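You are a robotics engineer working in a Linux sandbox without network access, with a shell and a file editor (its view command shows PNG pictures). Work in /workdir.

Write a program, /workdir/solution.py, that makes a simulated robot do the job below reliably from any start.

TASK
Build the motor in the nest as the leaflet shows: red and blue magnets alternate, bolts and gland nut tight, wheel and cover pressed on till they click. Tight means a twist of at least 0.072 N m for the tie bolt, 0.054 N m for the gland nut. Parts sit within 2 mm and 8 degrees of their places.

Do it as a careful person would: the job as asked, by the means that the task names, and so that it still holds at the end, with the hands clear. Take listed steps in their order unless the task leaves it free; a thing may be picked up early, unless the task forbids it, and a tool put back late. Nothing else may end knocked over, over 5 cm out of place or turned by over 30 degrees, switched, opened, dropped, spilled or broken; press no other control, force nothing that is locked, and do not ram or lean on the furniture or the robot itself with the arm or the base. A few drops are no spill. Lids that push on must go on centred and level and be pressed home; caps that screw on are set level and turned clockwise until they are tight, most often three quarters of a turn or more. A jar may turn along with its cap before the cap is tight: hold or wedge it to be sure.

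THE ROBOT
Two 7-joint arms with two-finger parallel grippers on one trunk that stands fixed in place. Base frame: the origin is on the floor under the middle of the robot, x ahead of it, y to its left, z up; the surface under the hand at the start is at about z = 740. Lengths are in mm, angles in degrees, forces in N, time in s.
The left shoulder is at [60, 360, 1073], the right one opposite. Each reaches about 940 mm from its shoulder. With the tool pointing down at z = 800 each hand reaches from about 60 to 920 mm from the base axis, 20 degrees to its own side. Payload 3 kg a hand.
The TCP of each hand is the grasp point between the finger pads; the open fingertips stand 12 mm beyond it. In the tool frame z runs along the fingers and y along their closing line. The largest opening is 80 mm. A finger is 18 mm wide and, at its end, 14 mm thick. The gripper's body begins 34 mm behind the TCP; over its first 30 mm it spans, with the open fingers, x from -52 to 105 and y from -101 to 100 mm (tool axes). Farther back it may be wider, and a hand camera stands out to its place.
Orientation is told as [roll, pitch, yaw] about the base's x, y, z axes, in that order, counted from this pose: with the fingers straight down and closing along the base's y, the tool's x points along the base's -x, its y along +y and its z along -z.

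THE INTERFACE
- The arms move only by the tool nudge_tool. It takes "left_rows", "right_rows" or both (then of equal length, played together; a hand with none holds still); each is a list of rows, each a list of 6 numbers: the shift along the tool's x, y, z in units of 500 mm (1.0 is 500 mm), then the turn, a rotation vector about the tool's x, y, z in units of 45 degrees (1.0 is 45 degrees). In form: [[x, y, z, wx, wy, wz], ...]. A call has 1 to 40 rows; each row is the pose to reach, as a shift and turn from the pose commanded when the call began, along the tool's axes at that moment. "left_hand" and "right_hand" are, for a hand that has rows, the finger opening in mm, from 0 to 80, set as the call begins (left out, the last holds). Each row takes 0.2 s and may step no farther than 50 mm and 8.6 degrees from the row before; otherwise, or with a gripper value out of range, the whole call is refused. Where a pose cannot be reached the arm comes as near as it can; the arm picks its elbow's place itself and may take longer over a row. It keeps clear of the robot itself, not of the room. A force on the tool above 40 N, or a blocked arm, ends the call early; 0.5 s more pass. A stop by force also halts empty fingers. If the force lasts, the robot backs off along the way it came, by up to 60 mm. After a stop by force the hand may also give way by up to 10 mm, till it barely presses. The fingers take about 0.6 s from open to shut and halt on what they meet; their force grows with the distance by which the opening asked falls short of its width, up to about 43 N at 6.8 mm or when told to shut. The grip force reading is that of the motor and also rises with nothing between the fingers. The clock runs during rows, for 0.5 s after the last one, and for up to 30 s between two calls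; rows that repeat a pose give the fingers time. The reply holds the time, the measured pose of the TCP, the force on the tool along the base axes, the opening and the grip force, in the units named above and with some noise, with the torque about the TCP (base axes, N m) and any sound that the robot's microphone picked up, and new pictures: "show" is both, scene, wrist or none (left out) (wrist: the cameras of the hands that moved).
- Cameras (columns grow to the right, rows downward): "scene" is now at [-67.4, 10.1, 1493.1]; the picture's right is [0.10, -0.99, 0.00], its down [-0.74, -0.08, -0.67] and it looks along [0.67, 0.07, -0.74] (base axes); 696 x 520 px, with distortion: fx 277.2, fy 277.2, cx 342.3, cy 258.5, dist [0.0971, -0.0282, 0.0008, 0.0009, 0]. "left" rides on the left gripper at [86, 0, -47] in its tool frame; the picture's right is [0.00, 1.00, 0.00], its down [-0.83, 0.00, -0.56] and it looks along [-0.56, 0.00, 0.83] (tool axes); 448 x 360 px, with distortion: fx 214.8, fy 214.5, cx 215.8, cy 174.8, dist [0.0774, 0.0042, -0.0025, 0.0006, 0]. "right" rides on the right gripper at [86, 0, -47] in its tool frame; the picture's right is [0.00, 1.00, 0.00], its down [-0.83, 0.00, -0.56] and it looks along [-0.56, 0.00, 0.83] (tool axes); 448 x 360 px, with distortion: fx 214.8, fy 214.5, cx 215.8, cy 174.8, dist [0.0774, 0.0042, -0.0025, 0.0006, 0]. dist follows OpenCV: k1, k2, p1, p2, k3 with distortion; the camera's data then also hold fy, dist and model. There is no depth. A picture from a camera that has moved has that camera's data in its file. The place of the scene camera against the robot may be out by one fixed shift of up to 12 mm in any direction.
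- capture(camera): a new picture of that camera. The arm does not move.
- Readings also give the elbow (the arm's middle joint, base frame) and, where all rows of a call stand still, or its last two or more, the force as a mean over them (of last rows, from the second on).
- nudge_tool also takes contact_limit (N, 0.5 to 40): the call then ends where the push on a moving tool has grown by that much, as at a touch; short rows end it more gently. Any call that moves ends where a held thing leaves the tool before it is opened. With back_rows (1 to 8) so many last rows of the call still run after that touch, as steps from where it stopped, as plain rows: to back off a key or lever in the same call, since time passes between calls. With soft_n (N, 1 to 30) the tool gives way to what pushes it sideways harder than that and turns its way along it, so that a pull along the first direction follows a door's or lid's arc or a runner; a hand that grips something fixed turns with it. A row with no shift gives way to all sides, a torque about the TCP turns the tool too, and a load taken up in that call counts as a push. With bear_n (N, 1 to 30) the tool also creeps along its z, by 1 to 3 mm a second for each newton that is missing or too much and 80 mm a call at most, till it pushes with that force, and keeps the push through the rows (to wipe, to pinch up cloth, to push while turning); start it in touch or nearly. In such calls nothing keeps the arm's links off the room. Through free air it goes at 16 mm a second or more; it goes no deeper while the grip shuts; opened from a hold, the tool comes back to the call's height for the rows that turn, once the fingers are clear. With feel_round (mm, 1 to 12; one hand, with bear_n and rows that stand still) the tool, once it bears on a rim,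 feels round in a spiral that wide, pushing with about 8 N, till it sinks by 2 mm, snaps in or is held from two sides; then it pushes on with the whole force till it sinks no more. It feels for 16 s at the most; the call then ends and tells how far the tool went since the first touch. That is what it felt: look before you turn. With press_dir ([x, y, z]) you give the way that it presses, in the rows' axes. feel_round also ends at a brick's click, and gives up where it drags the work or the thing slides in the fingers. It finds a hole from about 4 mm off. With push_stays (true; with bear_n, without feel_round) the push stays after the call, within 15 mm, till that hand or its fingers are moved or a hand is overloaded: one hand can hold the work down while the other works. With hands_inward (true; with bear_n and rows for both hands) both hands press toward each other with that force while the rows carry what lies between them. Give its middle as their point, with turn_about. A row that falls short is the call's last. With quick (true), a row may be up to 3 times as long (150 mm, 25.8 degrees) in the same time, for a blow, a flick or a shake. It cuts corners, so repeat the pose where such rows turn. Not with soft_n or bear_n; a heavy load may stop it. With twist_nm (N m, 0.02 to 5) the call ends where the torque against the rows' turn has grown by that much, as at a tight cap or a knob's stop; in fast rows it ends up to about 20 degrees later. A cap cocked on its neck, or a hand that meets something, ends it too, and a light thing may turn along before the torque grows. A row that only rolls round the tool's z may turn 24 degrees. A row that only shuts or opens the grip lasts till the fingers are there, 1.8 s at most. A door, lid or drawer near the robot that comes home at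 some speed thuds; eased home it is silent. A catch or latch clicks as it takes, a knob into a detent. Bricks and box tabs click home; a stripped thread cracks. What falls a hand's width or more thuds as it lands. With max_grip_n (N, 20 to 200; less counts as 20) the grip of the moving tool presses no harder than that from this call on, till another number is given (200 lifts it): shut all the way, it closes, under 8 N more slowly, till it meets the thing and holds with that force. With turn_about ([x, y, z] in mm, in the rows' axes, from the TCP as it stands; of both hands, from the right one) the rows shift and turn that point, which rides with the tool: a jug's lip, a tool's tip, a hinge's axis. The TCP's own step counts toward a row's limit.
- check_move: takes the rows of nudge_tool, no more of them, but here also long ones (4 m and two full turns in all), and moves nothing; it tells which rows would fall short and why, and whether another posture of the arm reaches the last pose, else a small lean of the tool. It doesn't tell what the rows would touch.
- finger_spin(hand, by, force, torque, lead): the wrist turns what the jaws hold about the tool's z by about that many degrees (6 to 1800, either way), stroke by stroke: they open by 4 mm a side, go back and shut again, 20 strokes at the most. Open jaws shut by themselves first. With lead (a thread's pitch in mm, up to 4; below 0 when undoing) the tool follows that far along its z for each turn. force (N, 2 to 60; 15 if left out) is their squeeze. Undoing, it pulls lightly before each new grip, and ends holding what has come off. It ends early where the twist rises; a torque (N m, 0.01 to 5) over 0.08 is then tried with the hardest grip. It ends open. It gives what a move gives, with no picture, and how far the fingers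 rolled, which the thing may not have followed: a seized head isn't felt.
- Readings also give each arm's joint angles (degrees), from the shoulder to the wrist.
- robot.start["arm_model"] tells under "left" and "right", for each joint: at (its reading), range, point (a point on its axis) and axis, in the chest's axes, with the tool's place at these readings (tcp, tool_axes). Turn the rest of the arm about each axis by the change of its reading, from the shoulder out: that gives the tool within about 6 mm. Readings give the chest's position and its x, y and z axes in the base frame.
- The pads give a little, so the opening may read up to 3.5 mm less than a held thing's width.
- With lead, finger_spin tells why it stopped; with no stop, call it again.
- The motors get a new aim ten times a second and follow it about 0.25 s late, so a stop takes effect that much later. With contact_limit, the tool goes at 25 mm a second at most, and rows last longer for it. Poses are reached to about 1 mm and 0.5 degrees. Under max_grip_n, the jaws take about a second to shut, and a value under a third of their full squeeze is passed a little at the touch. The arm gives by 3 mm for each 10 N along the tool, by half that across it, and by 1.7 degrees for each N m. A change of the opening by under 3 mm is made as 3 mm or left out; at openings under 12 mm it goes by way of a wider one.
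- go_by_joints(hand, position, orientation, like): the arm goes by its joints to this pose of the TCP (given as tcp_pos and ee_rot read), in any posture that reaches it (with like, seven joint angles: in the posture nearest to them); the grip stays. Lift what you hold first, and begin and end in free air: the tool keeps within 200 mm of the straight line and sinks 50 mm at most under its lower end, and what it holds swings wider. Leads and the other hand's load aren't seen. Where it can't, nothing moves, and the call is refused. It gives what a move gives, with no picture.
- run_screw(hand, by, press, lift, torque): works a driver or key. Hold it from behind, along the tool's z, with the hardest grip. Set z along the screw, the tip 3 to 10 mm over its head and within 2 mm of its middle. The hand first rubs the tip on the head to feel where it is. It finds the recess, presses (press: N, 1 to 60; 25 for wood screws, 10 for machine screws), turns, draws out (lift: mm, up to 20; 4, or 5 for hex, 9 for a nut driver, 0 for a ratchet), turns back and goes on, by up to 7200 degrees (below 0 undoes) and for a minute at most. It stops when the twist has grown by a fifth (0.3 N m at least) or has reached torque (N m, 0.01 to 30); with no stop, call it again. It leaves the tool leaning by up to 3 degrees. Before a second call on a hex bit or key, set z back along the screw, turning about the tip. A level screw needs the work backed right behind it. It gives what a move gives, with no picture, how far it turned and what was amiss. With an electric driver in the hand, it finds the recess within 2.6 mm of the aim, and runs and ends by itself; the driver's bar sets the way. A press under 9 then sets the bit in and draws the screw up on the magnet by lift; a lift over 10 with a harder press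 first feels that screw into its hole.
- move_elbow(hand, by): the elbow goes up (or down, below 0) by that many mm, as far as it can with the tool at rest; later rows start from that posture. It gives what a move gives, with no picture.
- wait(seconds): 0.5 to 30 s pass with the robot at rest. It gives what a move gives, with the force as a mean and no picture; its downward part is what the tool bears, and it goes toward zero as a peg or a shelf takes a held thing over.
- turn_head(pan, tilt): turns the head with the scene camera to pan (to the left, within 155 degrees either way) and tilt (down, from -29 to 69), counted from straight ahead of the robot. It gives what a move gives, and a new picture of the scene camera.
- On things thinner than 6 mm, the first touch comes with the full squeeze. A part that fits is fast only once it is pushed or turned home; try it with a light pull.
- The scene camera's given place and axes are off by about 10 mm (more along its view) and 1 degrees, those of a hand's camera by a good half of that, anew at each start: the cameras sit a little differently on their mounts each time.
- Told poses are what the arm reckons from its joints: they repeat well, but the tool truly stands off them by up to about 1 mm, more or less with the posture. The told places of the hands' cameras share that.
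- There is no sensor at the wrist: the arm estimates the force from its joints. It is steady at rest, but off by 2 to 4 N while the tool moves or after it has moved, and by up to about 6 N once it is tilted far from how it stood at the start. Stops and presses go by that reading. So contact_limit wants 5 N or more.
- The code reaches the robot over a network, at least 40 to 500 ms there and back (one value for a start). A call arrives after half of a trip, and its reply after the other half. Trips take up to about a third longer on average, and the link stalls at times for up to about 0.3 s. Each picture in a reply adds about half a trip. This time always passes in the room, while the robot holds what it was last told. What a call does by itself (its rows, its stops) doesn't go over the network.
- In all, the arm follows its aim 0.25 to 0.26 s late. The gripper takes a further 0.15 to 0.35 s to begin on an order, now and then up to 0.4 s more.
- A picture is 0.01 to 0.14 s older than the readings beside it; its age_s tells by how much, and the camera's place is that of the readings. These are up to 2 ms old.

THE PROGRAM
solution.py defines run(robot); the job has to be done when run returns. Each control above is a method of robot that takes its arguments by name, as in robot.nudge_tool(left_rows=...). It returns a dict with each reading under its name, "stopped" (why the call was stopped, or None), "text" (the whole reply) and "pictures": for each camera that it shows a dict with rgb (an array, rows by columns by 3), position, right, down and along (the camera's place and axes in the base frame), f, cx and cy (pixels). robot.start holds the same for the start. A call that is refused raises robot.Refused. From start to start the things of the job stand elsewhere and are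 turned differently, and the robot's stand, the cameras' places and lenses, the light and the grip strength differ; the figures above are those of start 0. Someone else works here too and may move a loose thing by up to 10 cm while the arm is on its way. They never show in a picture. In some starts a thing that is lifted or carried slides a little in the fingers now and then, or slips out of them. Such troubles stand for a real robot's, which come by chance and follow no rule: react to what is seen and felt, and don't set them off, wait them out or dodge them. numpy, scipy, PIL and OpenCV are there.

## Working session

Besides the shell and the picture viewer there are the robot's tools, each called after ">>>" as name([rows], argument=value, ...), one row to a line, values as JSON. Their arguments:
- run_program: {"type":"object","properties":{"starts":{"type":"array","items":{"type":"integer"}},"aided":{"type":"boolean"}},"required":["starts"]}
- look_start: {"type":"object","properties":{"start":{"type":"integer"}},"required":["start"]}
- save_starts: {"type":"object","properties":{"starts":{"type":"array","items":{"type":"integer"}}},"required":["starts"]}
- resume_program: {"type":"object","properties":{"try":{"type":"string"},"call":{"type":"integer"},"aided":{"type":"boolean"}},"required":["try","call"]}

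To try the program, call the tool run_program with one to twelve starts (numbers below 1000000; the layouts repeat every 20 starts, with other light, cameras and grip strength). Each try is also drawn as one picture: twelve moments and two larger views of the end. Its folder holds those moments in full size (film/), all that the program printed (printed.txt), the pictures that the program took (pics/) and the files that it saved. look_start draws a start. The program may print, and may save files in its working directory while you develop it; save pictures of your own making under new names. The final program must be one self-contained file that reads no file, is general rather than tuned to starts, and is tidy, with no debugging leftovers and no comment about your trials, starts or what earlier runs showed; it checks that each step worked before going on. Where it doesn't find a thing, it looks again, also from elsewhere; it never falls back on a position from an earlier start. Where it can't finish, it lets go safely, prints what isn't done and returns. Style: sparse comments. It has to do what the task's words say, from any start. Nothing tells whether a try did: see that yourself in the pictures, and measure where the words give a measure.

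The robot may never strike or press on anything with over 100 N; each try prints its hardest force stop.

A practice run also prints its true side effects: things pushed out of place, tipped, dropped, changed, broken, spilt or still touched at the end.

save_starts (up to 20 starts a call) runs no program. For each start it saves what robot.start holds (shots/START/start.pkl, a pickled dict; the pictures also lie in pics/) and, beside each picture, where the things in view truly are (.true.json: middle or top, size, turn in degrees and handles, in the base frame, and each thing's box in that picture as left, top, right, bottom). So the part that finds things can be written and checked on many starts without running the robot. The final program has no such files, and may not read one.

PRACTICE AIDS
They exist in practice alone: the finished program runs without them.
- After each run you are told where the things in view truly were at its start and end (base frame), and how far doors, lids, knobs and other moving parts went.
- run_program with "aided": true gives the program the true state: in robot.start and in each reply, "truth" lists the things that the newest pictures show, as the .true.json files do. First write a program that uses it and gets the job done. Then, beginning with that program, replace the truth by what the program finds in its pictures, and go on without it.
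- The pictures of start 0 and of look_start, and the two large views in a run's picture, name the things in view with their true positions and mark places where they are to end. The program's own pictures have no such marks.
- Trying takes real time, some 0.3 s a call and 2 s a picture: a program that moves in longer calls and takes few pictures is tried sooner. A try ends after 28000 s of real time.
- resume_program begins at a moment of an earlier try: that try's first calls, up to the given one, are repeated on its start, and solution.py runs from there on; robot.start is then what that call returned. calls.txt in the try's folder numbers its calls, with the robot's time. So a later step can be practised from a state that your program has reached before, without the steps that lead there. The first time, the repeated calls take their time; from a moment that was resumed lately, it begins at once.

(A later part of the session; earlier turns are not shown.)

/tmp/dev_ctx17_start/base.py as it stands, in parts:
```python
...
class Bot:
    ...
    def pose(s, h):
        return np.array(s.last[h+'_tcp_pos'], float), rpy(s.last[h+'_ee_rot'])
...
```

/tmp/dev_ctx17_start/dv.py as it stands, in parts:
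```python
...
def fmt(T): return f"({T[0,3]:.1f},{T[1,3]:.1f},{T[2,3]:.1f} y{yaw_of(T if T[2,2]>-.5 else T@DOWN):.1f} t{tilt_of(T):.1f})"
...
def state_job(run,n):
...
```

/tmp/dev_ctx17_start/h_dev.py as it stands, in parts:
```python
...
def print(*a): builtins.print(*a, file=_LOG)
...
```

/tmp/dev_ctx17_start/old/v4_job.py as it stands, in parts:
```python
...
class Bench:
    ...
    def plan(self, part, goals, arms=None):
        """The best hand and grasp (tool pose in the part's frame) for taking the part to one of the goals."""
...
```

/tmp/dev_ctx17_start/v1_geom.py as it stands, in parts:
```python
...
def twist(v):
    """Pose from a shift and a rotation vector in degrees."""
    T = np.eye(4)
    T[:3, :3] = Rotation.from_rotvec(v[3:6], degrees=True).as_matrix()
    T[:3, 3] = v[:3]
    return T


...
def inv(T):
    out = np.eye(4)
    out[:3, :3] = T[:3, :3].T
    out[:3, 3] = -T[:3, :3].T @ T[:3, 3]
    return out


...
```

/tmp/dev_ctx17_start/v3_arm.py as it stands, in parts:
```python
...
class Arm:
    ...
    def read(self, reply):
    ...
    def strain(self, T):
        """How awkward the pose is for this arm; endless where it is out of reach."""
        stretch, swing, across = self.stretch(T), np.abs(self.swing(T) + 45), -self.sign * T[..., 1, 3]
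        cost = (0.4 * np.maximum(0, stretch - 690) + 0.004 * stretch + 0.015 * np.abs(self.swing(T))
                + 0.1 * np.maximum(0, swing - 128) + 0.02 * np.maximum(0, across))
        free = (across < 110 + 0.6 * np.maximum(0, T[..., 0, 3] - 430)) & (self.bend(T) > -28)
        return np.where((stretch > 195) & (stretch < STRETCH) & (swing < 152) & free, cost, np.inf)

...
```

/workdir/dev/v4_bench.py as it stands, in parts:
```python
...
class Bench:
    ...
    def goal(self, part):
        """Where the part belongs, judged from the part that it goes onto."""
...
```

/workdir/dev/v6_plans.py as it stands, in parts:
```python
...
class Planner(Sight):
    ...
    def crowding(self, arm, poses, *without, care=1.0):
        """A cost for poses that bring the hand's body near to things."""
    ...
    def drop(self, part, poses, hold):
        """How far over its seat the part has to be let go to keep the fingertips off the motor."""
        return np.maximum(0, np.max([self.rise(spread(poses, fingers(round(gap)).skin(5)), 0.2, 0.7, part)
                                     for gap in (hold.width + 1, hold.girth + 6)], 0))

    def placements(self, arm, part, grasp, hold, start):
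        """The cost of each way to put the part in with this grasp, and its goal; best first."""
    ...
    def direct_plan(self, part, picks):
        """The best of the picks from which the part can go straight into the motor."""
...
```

View /tmp/a.png

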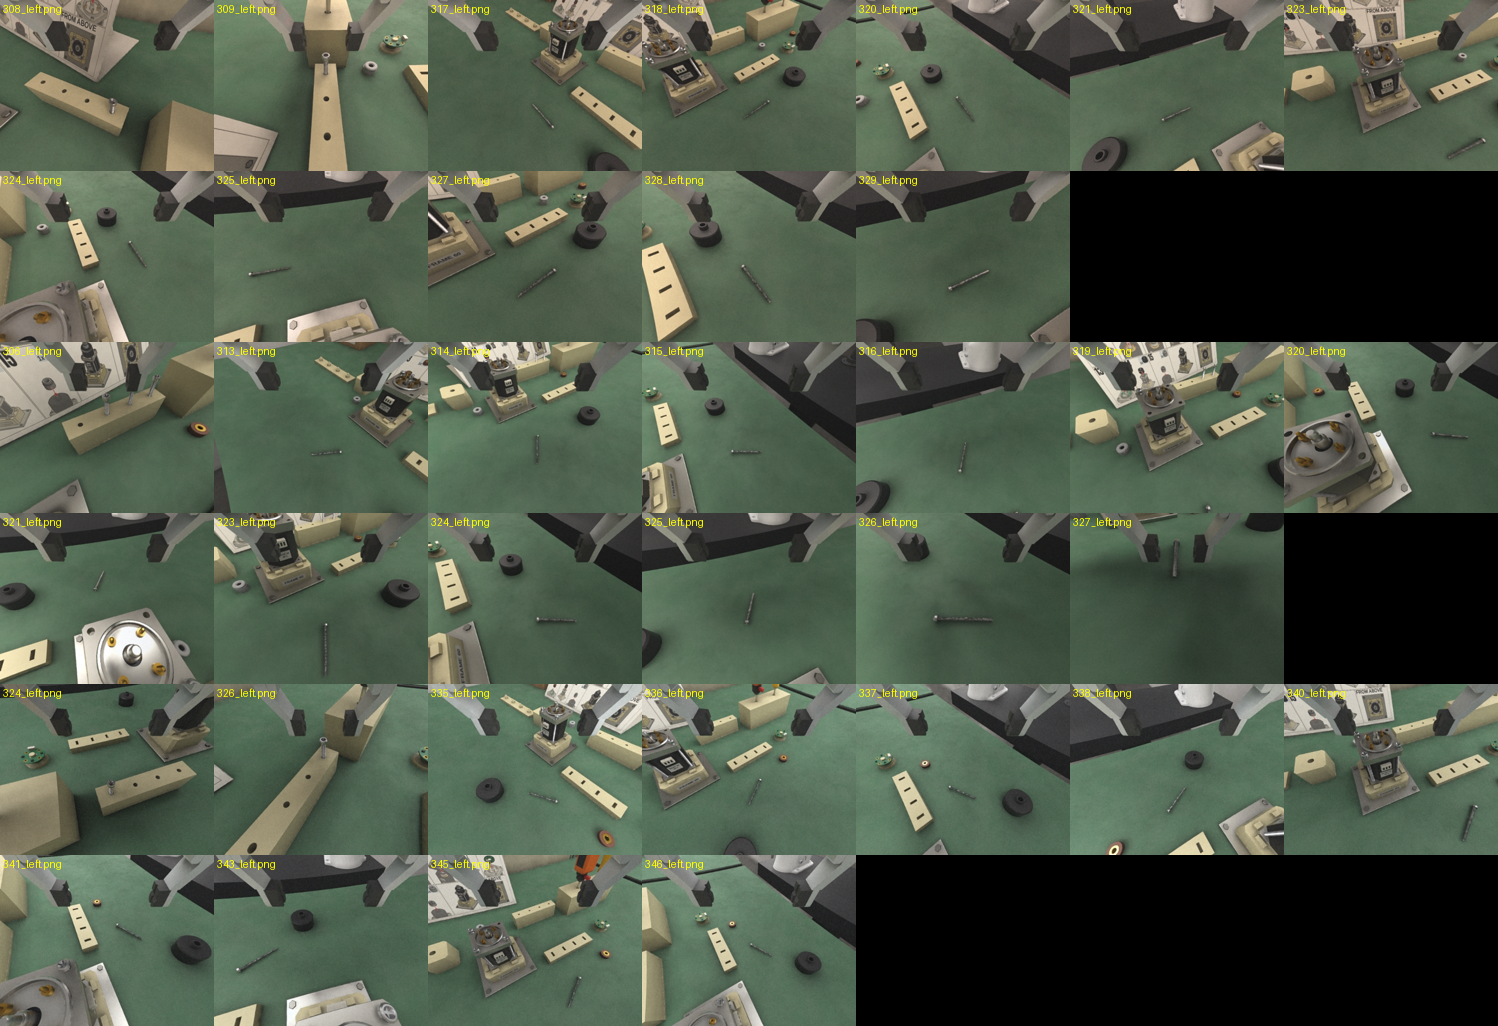

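```bash
cd /workdir/dev; cat dv.py | head -40 | cut -c1-200; grep -h -E "^== fit bolt|^## state" ../runs/047_start460/log.txt | tail -22 | tr '\n' ';'; grep -c "did not go in" ../runs/0[34]*/log.txt | grep -v ":0" | tr '\n' ' '
```

```text
import pickle,os,glob,time
from PIL import Image, ImageDraw
HERE='/workdir/dev'
for f in sorted(f for f in os.listdir(HERE) if f[0]=='v' and f[1].isdigit() and f.endswith('.py')):
    exec(compile(open(os.path.join(HERE,f)).read(),f,'exec'))
np.set_printoptions(precision=2,suppress=True,linewidth=170)
def fmt(T): return f"({T[0,3]:.1f},{T[1,3]:.1f},{T[2,3]:.1f} y{yaw_of(T if T[2,2]>-.5 else T@DOWN):.1f} t{tilt_of(T):.1f})"
def rdir(run): return glob.glob(f'/workdir/runs/{run}*')[0]
def load(run,n):
    d=pickle.load(open(f'{rdir(run)}/view_{n:04d}.pkl','rb'))
    rgb=d['rgb'] if 'rgb' in d else cv2.imdecode(d['png'],1)
    t=d['told']
    v=View(dict(rgb=rgb,f=d['f'][0],fy=d['f'][1],cx=d['c'][0],cy=d['c'][1],dist=d['dist'],right=t[:3,0],down=t[:3,1],along=t[:3,2],position=t[:3,3]))
    v.camera=d['camera']; v.tool=d['tool']; v.blockers=[(fingers(round(d['gap']),1.0),v.tool)]; v.d=d; v.n=n
    return v
def numbers(run): return sorted(int(f[-8:-4]) for f in glob.glob(f'{rdir(run)}/view_*.pkl'))
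class Fake:
    Refused=Exception
    def __init__(s,n=16): s.start=pickle.load(open(f'/workdir/shots/{n}/start.pkl','rb'))
def job_at(v,layout=16):
    job=Job(Fake(layout)); job.nest=v.d['nest']
    for k,T in v.d['poses'].items(): job.parts[k].pose=T
    return job
def overlay(view,items,others=(),scale=4,half=None,lab='',gain=1.2,size=None,dots=True):
    pts=[visible_edges(view,sh,inv(view.camera)@T,others)[3] for sh,T in items]
    uv=np.vstack(pts+[view.project(apply(items[0][1],items[0][0].middle)[None])]); c=(uv.min(0)+uv.max(0))/2
    if half is None: half=int((uv.max(0)-uv.min(0)).max()/2+10)
    if size: scale=size/(2*half)
    u0,v0=np.round(c-half).astype(int)
    im=Image.fromarray(np.clip(view.image*gain,0,255).astype('uint8')).crop((u0,v0,u0+2*half,v0+2*half)).resize((int(2*half*scale),)*2,Image.BICUBIC)
    d=ImageDraw.Draw(im)
    for p,col in zip(pts if dots else [],[(255,0,255),(0,255,255),(255,255,0),(255,0,0)]*3):
        for u,v in (p-(u0,v0)+.5)*scale: d.rectangle([u-.5,v-.5,u+.5,v+.5],fill=col)
    im=im.rotate(180); ImageDraw.Draw(im).text((3,3),lab,fill=(255,255,0)); return im
def whole(v,lab='',gain=1.1,scale=1):
    im=Image.fromarray(np.clip(v.image*gain,0,255).astype('uint8')).rotate(180); im=im.resize((int(im.size[0]*scale),int(im.size[1]*scale))); ImageDraw.Draw(im).text((3,3),lab or str(getattr(v,'n','')
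def grid(ims,cols,out='/tmp/a.png'):
    w=max(i.size[0] for i in ims);h=max(i.size[1] for i in ims); W=Image.new('RGB',(w*min(cols,len(ims)),h*((len(ims)+cols-1)//cols)))
    for i,m in enumerate(ims): W.paste(m,((i%cols)*w,i//cols*h))
    W.save(out)
## state 264 t=841 ok;## state 336 t=1045 FAILED;## state 338 t=1051 ok;## state 350 t=1092 ok;== fit bolt 1 t=1092;## state 361 t=1129 ok;== fit bolt 2 t=1129;## state 376 t=1174 ok;== fit bolt 3 t=1174;## state 391 t=1217 ok;== fit bolt 4 t=1217;## state 455 t=1464 ok;## state 463 t=1510 ok;## state 466 t=1540 ok;## state 469 t=1569 ok;## state 472 t=1599 ok;## state 484 t=1634 ok;## state 495 t=1669 ok;## state 519 t=1737 ok;## state 536 t=1786 ok;## state 550 t=1911 ok;## state 552 t=1917 ok;../runs/037_start342/log.txt:1 ../runs/038_start362/log.txt:2 ../runs/038_start365/log.txt:2 ../runs/038_start367/log.txt:1 ../runs/041_start381/log.txt:1 ../runs/044_start421/log.txt:1 ../runs/045_start435/log.txt:1 
```

```bash
cd /workdir/dev; grep -n "def state_job" -A10 dv.py | cut -c1-200; cat > /tmp/chk/b1.py <<'E'
exec(open('/workdir/dev/dv.py').read())
rng=np.random.default_rng(0)
for n,name in ((391,'bolt 4'),(361,'bolt 2')):
    job=state_job('047_start460',n); part=job.parts[name]
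    for a in job.arms: a.part=None
    picks=job.picks(part); plan=job.direct_plan(part,picks); arm=plan.arm
    print(name,arm.side,round(plan.cost,1),fmt(plan.grasp),'pose',fmt(inv(job.nest)@part.pose))
    part.pose=None
    for off in [np.zeros(6)]+[rng.normal(size=6)*(0.5,0,0.4,0,0.2,0) for _ in range(7)]:
        G=plan.grasp@twist(off)
        goals=np.array([job.goal(part)@pose(yaw=a) for a in range(0,360,15)]); T=goals@G
        d=job.drop(part,T,plan.hold); T2=T.copy(); T2[:,2,3]+=d
        ok=np.isfinite(arm.strain(T))
        print(off[[0,2,4]],job.placements(arm,part,G,plan.hold,arm.home)[0][:2],'reach',ok.sum(),'drop',np.sort(d[ok])[:9].round(1),'crowd ok',np.isfinite(job.crowding(arm,T2[ok],part)).sum())
E
OMP_NUM_THREADS=1 python3 /tmp/chk/b1.py
```

```text
68:def state_job(run,n):
69-    d=pickle.load(open(f'{rdir(run)}/state_{n}.pkl','rb')); job=Job(Fake(int(run.split('start')[1])%20))
70-    for k, v in d['parts'].items(): job.parts[k].__dict__.update(v)
71-    job.__dict__.update(d['job'])
72-    for a, s in zip(job.arms, d['arms']):
73-        a.__dict__.update(s)
74-        if a.part: a.part = job.parts[a.part]
75-        if isinstance(a.hold, dict): a.hold = next(h for h in (a.part.holds if a.part else [Hold(1,1)]) if not a.part or (h.width,h.short)==(a.hold['width'],a.hold['short']) or h is a.part.holds[-1
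76-    return job
bolt 4 left 6.8 (0.0,0.0,55.5 y-90.0 t180.0) pose (105.0,-199.0,4.0 y0.0 t0.0)
[0. 0. 0.] [16.95   inf] reach 20 drop [20.4 24.1 24.1 24.1 24.1 24.1 24.1 24.1 24.2] crowd ok 20
[ 0.06  0.26 -0.11] [17.14   inf] reach 20 drop [20.6 24.3 24.3 24.3 24.4 24.4 24.4 24.4 24.4] crowd ok 20
[ 0.65 -0.28 -0.12] [19.01 19.08] reach 20 drop [23.8 23.8 23.8 23.8 23.9 23.9 23.9 23.9 24.4] crowd ok 20
[-1.16 -0.5  -0.11] [16.24 16.62] reach 20 drop [19.9 19.9 19.9 23.6 23.6 23.6 23.6 23.7 23.7] crowd ok 20
[ 0.21 -0.05 -0.13] [16.93   inf] reach 20 drop [20.3 24.  24.  24.  24.1 24.1 24.1 24.1 24.1] crowd ok 20
[ 0.45 -0.3  -0.09] [18.99 19.06] reach 20 drop [23.8 23.8 23.8 23.8 23.8 23.8 23.8 23.9 23.9] crowd ok 20
[-0.5  -0.06  0.04] [16.91   inf] reach 20 drop [20.3 24.  24.  24.  24.  24.1 24.1 24.1 24.1] crowd ok 20
[-0.33  0.31 -0.25] [17.2  inf] reach 20 drop [20.7 24.4 24.4 24.4 24.4 24.4 24.5 24.5 24.5] crowd ok 20
bolt 2 left 2.7 (0.0,0.0,55.5 y-30.0 t180.0) pose (105.0,-127.0,4.0 y0.0 t0.0)
[0. 0. 0.] [16.55 18.85] reach 20 drop [20.1 23.9 23.9 23.9 23.9 23.9 23.9 23.9 24. ] crowd ok 20
[0.67 0.11 0.29] [16.66 25.14] reach 20 drop [20.2 24.  24.  24.1 24.1 24.1 24.1 24.1 24.1] crowd ok 20
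[ 0.9   0.14 -0.  ] [16.28 16.65] reach 20 drop [20.2 20.2 20.2 24.1 24.1 24.1 24.1 24.1 24.1] crowd ok 20
[-0.64  0.17 -0.24] [inf inf] reach 20 drop [24.1 24.1 24.1 24.1 24.1 24.1 24.2 24.2 24.8] crowd ok 20
[-0.22  0.7   0.07] [17.05   inf] reach 20 drop [20.8 24.6 24.6 24.6 24.6 24.6 24.6 24.6 24.7] crowd ok 20
[0.79 0.25 0.01] [16.73   inf] reach 20 drop [20.3 24.2 24.2 24.2 24.2 24.2 24.2 24.2 24.2] crowd ok 20
[ 0.5   0.73 -0.13] [17.05   inf] reach 20 drop [20.8 24.6 24.6 24.6 24.6 24.7 24.7 24.7 24.7] crowd ok 20
[ 0.02  0.08 -0.08] [16.6  18.93] reach 20 drop [20.1 24.  24.  24.  24.  24.  24.  24.  24. ] crowd ok 20
```

```bash
cd /workdir; cmp solution.py /tmp/solution_052.py && echo same; wc solution.py; ls dev; cat /tmp/chk/b1.py; grep -n "bolt" dev/v2_parts.py
```

```text
same
  2182  14716 117155 solution.py
base.py
dv.py
e1.py
ed.py
fix16.pkl
h_dev.py
h_log.py
lay.py
layouts.pkl
leaflets.pkl
lg.py
meas.py
mk.py
nests.pkl
old
qcal.py
rc.py
rl.py
sh.py
sheet.py
survey.pkl
survey2.pkl
t1.py
t2.py
t3.py
t4.py
t5.py
t6.py
t7.py
t8.py
t9.py
tally.py
v1_geom.py
v2_parts.py
v3_arm.py
v4_bench.py
v5_sight.py
v6_plans.py
v7_hands.py
v8_job.py
x.py
x1.py
x2.py
x3.py
x4.py
x5.py
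x6.py
x7.py
x8.py
x9.py
exec(open('/workdir/dev/dv.py').read())
rng=np.random.default_rng(0)
for n,name in ((391,'bolt 4'),(361,'bolt 2')):
    job=state_job('047_start460',n); part=job.parts[name]
    for a in job.arms: a.part=None
    picks=job.picks(part); plan=job.direct_plan(part,picks); arm=plan.arm
    print(name,arm.side,round(plan.cost,1),fmt(plan.grasp),'pose',fmt(inv(job.nest)@part.pose))
    part.pose=None
    for off in [np.zeros(6)]+[rng.normal(size=6)*(0.5,0,0.4,0,0.2,0) for _ in range(7)]:
        G=plan.grasp@twist(off)
        goals=np.array([job.goal(part)@pose(yaw=a) for a in range(0,360,15)]); T=goals@G
        d=job.drop(part,T,plan.hold); T2=T.copy(); T2[:,2,3]+=d
        ok=np.isfinite(arm.strain(T))
        print(off[[0,2,4]],job.placements(arm,part,G,plan.hold,arm.home)[0][:2],'reach',ok.sum(),'drop',np.sort(d[ok])[:9].round(1),'crowd ok',np.isfinite(job.crowding(arm,T2[ok],part)).sum())
121:        *(Part(f"bolt {i + 1}", BOLT, pose(*c, 47), 63, 24,
```

```bash
cd /workdir; cat dev/v6_plans.py; cat dev/mk.py
```

```text
# ---------------------------------------------------------------- choosing how to take things

STROKE = 20.0


@functools.lru_cache(None)
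def grasps(part, fine):
    """All tool poses, in the part's frame, at which only the pads touch it; their holds, flaws, and fitness for placing."""
    near, found = HAND_SKIN[np.linalg.norm(HAND_SKIN, axis=1) < 125], []
    upright_only = part.shape in (DRIVER, WHEEL, COVER, NUT)
    for hold, pitch in itertools.product(part.holds, range(-180, 180, 5 if fine else 10)):
        pads = fingers(round(hold.width + 2.5)).skin(4)
        corner = np.clip(6.5 * np.sin(np.radians(2 * pitch)), -5, 5) * (part.shape.height < 25 or hold.ends)
        offs = [(0, corner)]
        if fine:
            offs += [(k * hold.aside, corner) for k in (-1, -0.5, 0.5, 1)] if hold.aside else [(0, x) for x in (-5.5, -3, 3, 5.5)]
        for (aside, along), jaw in itertools.product(offs, hold.jaws or range(0, 360, 10 if fine else 15)):
            G = hold.frame @ pose(yaw=jaw) @ pose(aside, pitch=pitch) @ DOWN @ pose(along, 0, -hold.short - hold.out)
            if hold.jaws or not jaw:
                free = part.shape.distance(apply(G, pads)).min() > 0.2 and part.shape.distance(apply(G, near)).min() > 3
            if free:
                placing = hold.placing and (not pitch and not along if upright_only else abs(pitch) <= 15 and not aside)
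                found.append((G, hold, 0.3 * abs(aside) + 0.8 * abs(along - corner), placing))
    return tuple(np.array(column) for column in zip(*found))


def hand_gap(A, gap_a, poses, gap_b):
    """How much room there is between a hand at A and one at each of the poses; the fingers need less of it."""
    back = inv(A) @ np.asarray(poses)
    tips, body, mine = spread(back, fingers(round(gap_b)).skin(4)), spread(back, HAND_SKIN), fingers(round(gap_a))
    return np.min([mine.distance(tips).min(1) + 5, mine.distance(body).min(1)]
                  + [shape.distance(points).min(1) for shape in (PALM, CUFF) for points in (tips, body)], 0)


def pairings(part, grasp, hold, takeovers):
    """The takeovers that a hand with this grasp leaves room for: (this grasp, theirs, its hold, cost)."""
    for mine, (theirs, their_hold, cost) in itertools.product([grasp, part.flip @ grasp][:1 + part.flips], takeovers):
        room = hand_gap(mine, hold.girth + 7, [theirs @ pose(z=-d) for d in (0, 15, 40)], their_hold.girth + 13).min()
        if room > 6.5:
            yield mine, theirs, their_hold, cost + 0.5 * max(0, 14 - room)


def pushes(part, tight):
    """Where the driver's bit can be set beside the part, the ways to push from there, and the part's moves.
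    In a tight spot the bit is set closer. A long part slides lengthwise or rolls, a bolt round a point beyond its tip."""
    foot, axis, outline = np.r_[part.middle[:2], TABLE + 3], part.pose[:3, 2] * (1, 1, 0), hull(apply(part.pose, part.shape.points))
    long, apex = part.shape.height > 60 and np.linalg.norm(axis) > 0.9, 98 if part.shape is BOLT else 1e4
    found = [(foot, way, pose(*STROKE * way)) for way in ((-unit(axis), unit(axis)) if long else Disc(1).p @ np.eye(2, 3))]
    for end, turn in itertools.product((0, -20, 20) if long else (), (-UP, UP)):
        roll = about(foot - apex * axis, turn * np.degrees((STROKE - 2.7) / apex))
        found.append((foot + end * axis, unit(np.cross(turn, axis)), roll))
    spots, ways, moves = map(np.array, zip(*found))
    rays = spots[:, None] - ways[:, None] * np.arange(0, 70, 0.5)[:, None]
    return rays[np.arange(len(ways)), (outline.outside(rays) > (4.8 if tight else 6.5)).argmax(1)], ways, moves


class Plan:
    def __init__(self, cost, arm, part_pose, grasp, hold, placing, opening):
        self.cost, self.arm, self.pose, self.grasp, self.hold = cost, arm, part_pose, grasp, hold
        self.placing, self.opening = placing, opening


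class Planner(Sight):
    def guises(self, part):
        """The poses in which the part looks as it does now."""
        P = part.pose
        if not part.period and 6 < tilt_of(P) < 174:
            P = P @ pose(yaw=np.degrees(np.arctan2(P[2, 1], P[2, 0])))
        return [P, P @ part.flip] if part.flips else [P]

    def crowding(self, arm, poses, *without, care=1.0):
        """A cost for poses that bring the hand's body near to things."""
        cost, near = np.zeros(len(poses)), np.arange(len(poses))
        for side, above, price in ((15, 12, 3.0), (8, 5, 4.0), (4 * care, 2.5 * care, np.inf)):
            parts = [i[self.rise(arm.body(poses[i]), side, above, *without) > 0] for i in np.split(near, range(600, len(near), 600))
                     if len(i)]
            near = np.concatenate(parts) if parts else near
            cost[near] += price
        return cost

    def picks(self, part, fine=False, care=1.0):
        """The ways to take the part from where it lies, best first; grips like one that has missed come later.
        If a fine search finds none, it is made again with less room to spare."""
        G, holds, flaws, placing = grasps(part, fine)
        plans, sunk = [], self.rise(spread([part.pose], part.shape.skin(4)), -2, 0, part)[0]
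        for P, hold in itertools.product(self.guises(part), part.holds):
            P = shifted(P, z=sunk if -3 < sunk < 1.2 else 0)
            T = P @ G
            chosen = np.flatnonzero((holds == hold) & (lean(T) < 43) & (np.abs(T[:, 2, 1]) < 0.45))
            if not len(chosen):
                continue
            T = T[chosen]
            tips = [self.rise(spread(T, fingers(round(gap)).skin(5)), 0.6, 0.6, part)
                    for gap in (hold.width, hold.girth + 6, hold.girth + 13)]
            palm = self.rise(spread(T, PALM.skin(11)), 5 * care, 2.8 * care, part)
            back = np.max([0 * palm, palm, *tips[:2]], 0) / np.cos(np.radians(lean(T)))
            T[:, :3, 3] -= back[:, None] * T[:, :3, 2]
            roomy = tips[2] < back + 0.1
            base = (0.9 * lean(T) + 2.0 * back + 3.0 * ~roomy + 40 * np.abs(T[:, 2, 1]) + flaws[chosen]
                    + 6.0 * (hold is not part.holds[0]) + 0.014 * hold.width ** 2 * hold.ends + 25 * (1 - care))
            base[hold.short + back > 12.1 - 0.5 * care] = np.inf
            for M in self.missed:
                base += 10 * ((np.linalg.norm((T - M)[:, :3, 3], axis=1) < 7) & (np.abs(T[:, :3, 1] @ M[:3, 1]) > 0.97))
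            for arm in self.arms:
                cost = base + arm.strain(T)
                ok = np.flatnonzero(np.isfinite(cost))
                cost[ok] += self.crowding(arm, T[ok], part, care=care)
                plans += [Plan(cost[i], arm, P, inv(P) @ T[i], hold, placing[chosen[i]], hold.girth + (13 if roomy[i] else 6))
                          for i in ok if np.isfinite(cost[i])]
        return self.picks(part, True, 0.2) if fine and care == 1 and not plans else sorted(plans, key=lambda plan: plan.cost)

    def drop(self, part, poses, hold):
        """How far over its seat the part has to be let go to keep the fingertips off the motor."""
        return np.maximum(0, np.max([self.rise(spread(poses, fingers(round(gap)).skin(5)), 0.2, 0.7, part)
                                     for gap in (hold.width + 1, hold.girth + 6)], 0))

    def placements(self, arm, part, grasp, hold, start):
        """The cost of each way to put the part in with this grasp, and its goal; best first."""
        goals = np.array([self.goal(part) @ pose(yaw=a) for a in range(0, 360, part.period or 15)])
        T = goals @ grasp
        cost = arm.strain(T) + 0.01 * np.abs(arm.swing(T) - arm.swing(start))
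        cost[arm.stretch(pose(z=part.entry + 10) @ T) > STRETCH] = np.inf
        ok = np.flatnonzero(np.isfinite(cost))
        if len(ok):
            drop = self.drop(part, T[ok], hold)
            T[ok, 2, 3] += drop
            cost[ok] += np.where(drop > part.loose, np.inf, 0.7 * drop) + self.crowding(arm, T[ok], part)
        return np.sort(cost), goals[np.argsort(cost)]

    def direct_plan(self, part, picks):
        """The best of the picks from which the part can go straight into the motor."""
        best, least, cheapest = None, np.inf, np.inf
        for plan in [p for p in picks if p.placing][:150]:
            if plan.cost + cheapest > least + 3:
                break
            cost = self.placements(plan.arm, part, plan.grasp, plan.hold, plan.pose @ plan.grasp)[0][0]
            cheapest = min(cheapest, cost)
            if plan.cost + cost < least:
                best, least = plan, plan.cost + cost
        return best

    def takeovers(self, arm, part):
        """The straight grasps with which this arm can put the part in: (grasp, hold, cost)."""
        G, holds, _, placing = grasps(part, False)
        found = [(G[i], holds[i], self.placements(arm, part, G[i], holds[i], arm.home)[0][0])
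                 for i in np.flatnonzero(placing & (G[:, 2, 2] < -0.999))]
        return [takeover for takeover in found if np.isfinite(takeover[2])]

    def meetings(self, arm, part, grasp, hold):
        """Pairs of this hand's grasp and a plan for the other to take the part over in the air; best first."""
        other, plans = self.other(arm), []
        spots = [(x, y, TABLE + z) for x in (400, 460, 520) for y in (-70, 0, 70) for z in (75, 150, 230, 320)]
        turns = [pose(yaw=way) @ pose(roll=-arm.sign * tilt) @ pose(yaw=spin) @ DOWN
                 for way in (-25, 0, 25) for tilt in range(15, 91, 15) for spin in range(0, 360, 15)]
        A = np.array([shifted(R, *spot) for spot in spots for R in turns])
        A = A[np.isfinite(arm.strain(A))]
        for mine, theirs, their_hold, price in pairings(part, grasp, hold, self.takeovers(other, part)):
            B = A @ inv(mine) @ theirs
            cost = (arm.strain(A) + other.strain(B) + other.strain(B @ pose(z=-110)) + (lean(A) ** 2 + 1.5 * lean(B) ** 2) / 1500
                    + (A[:, 2, 3] - TABLE) / 15 + price)
            cost[(arm.sign * (arm.wrist(A) - other.wrist(B))[:, 1] < 250) | (lean(B) > 95)] = np.inf
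            best = np.argsort(cost)[:60]
            best = best[np.isfinite(cost[best])]
            if len(best):
                load = spread(A[best] @ inv(mine), part.shape.skin(8))
                points = [load, arm.body(A[best]), *(other.body(B[best] @ pose(z=-d)) for d in (0, 55, 110))]
                ups = np.maximum(self.rise(np.concatenate(points, 1), 25, 22, part), TABLE + 45 - load[..., 2].min(1)).clip(0)
                plans += [(mine, Plan(cost[k] + up / 15, other, shifted(A[k] @ inv(mine), z=up), theirs, their_hold, True,
                                      their_hold.girth + 13)) for k, up in zip(best, ups)]
        return sorted(plans, key=lambda pair: pair[1].cost)

    def driving(self, arm, grasp, tip):
        """The hand's pose that has the driver's tip at this point."""
        return min((arm.leaned(pose(*tip, yaw) @ grasp, tip, 14) for yaw in range(0, 360, 15)),
                   key=lambda T: arm.strain(T) + 0.2 * lean(T) + 0.03 * abs(arm.swing(T) - arm.swing(arm.tool)))

    def trouble(self, part, T, fine=False):
        """The cost of taking the part from the pose T, with the driver in its stand."""
        driver = self.parts["driver"]
        now, part.pose, driver.pose = (part.pose, driver.pose), T, self.goal(driver)
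        picks = self.picks(part) or fine and self.picks(part, True)
        part.pose, driver.pose = now
        return picks[0].cost if picks else np.inf

    def stroke(self, part, arm, grasp, known, tight=False):
        """The first of the strokes with which the driver's bit can push the part to where it is easier to take:
        the hand's pose and the way, or None. known keeps the costs of the places tried."""
        driver, skin, middle = self.parts["driver"], apply(part.pose, part.shape.skin(4)) + 2 * UP, part.middle
        tips, ways, moves = pushes(part, tight)
        far = tips.mean(0) + 45 * unit((middle - arm.shoulder) * (1, 1, 0))
        hand = shifted(self.driving(arm, grasp, far), *-far)

        def cell(S):
            return tuple(np.round(np.r_[apply(S, middle)[:2] / 16, 3 * (S @ part.pose)[:2, 2]]))

        here = cell(np.eye(4))
        known[here] = self.trouble(part, part.pose, True)
        best, least, places, seen = None, known[here] - 8, [(np.eye(4), None, 0)], {here}
        for S, first, count in places:
            if count == 18 or least < 14 + 2 * count or len(seen) > (400 if best else 1500):
                break
            new = np.array([i for i, move in enumerate(moves) if cell(S @ move) not in seen], int)
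            if len(new):
                new = new[self.rise(spread(S @ moves[new], skin), -0.7 if tight else 4, 0, part, driver) <= 0]
            for along in (0, STROKE / 2, STROKE):
                if len(new):
                    T = np.array([shifted(hand, *tip) for tip in apply(S, tips[new] + along * ways[new])])
                    tool = np.concatenate([arm.body(T), spread(T @ inv(grasp), DRIVER.skin(5))], 1)
                    new = new[np.isfinite(arm.strain(T)) & (self.rise(tool, 1 if tight else 3, 1, part, driver) <= 0)]
            for i in new:
                there = cell(S @ moves[i])
                if there not in seen:
                    seen.add(there)
                    places.append((S @ moves[i], first or (shifted(hand, *tips[i]), ways[i]), count + 1))
                    if there not in known:
                        known[there] = self.trouble(part, S @ moves[i] @ part.pose)
                    if known[there] + 2 * count < least:
                        best, least = places[-1][1], known[there] + 2 * count
        return best if best or tight or known[here] < 70 else self.stroke(part, arm, grasp, known, True)
import sys,os,glob,pickle,base64
src=''.join(open(f).read() for f in sorted(glob.glob('v[0-9]_*.py')))
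if sys.argv[1]!='final':
    for a,b in (("        return worth(best) > 0.25\n","        self.verdict = best, fits[1:]\n"),("        off = untwist(inv(goal) @ askew.pose)\n","        self.verdict = seated, askew\n")):
        assert src.count(a)==1; src=src.replace(a,b+a)
    src+=open('h_dev.py').read()+open('h_log.py').read()
    if len(sys.argv)>3:
        d=glob.glob(f'../runs/{sys.argv[2]}*')[0]
        src+=f"\nimport base64\nN0={sys.argv[3]}\nSTATE=pickle.loads(base64.b64decode({base64.b64encode(open(f'{d}/state_{sys.argv[3]}.pkl','rb').read())!r}))\n"
    else: src+="\nN0=0\nSTATE=None\n"
    src+=open(sys.argv[1]).read()
open('../solution.py','w').write(src)
compile(src,'s','exec')
```

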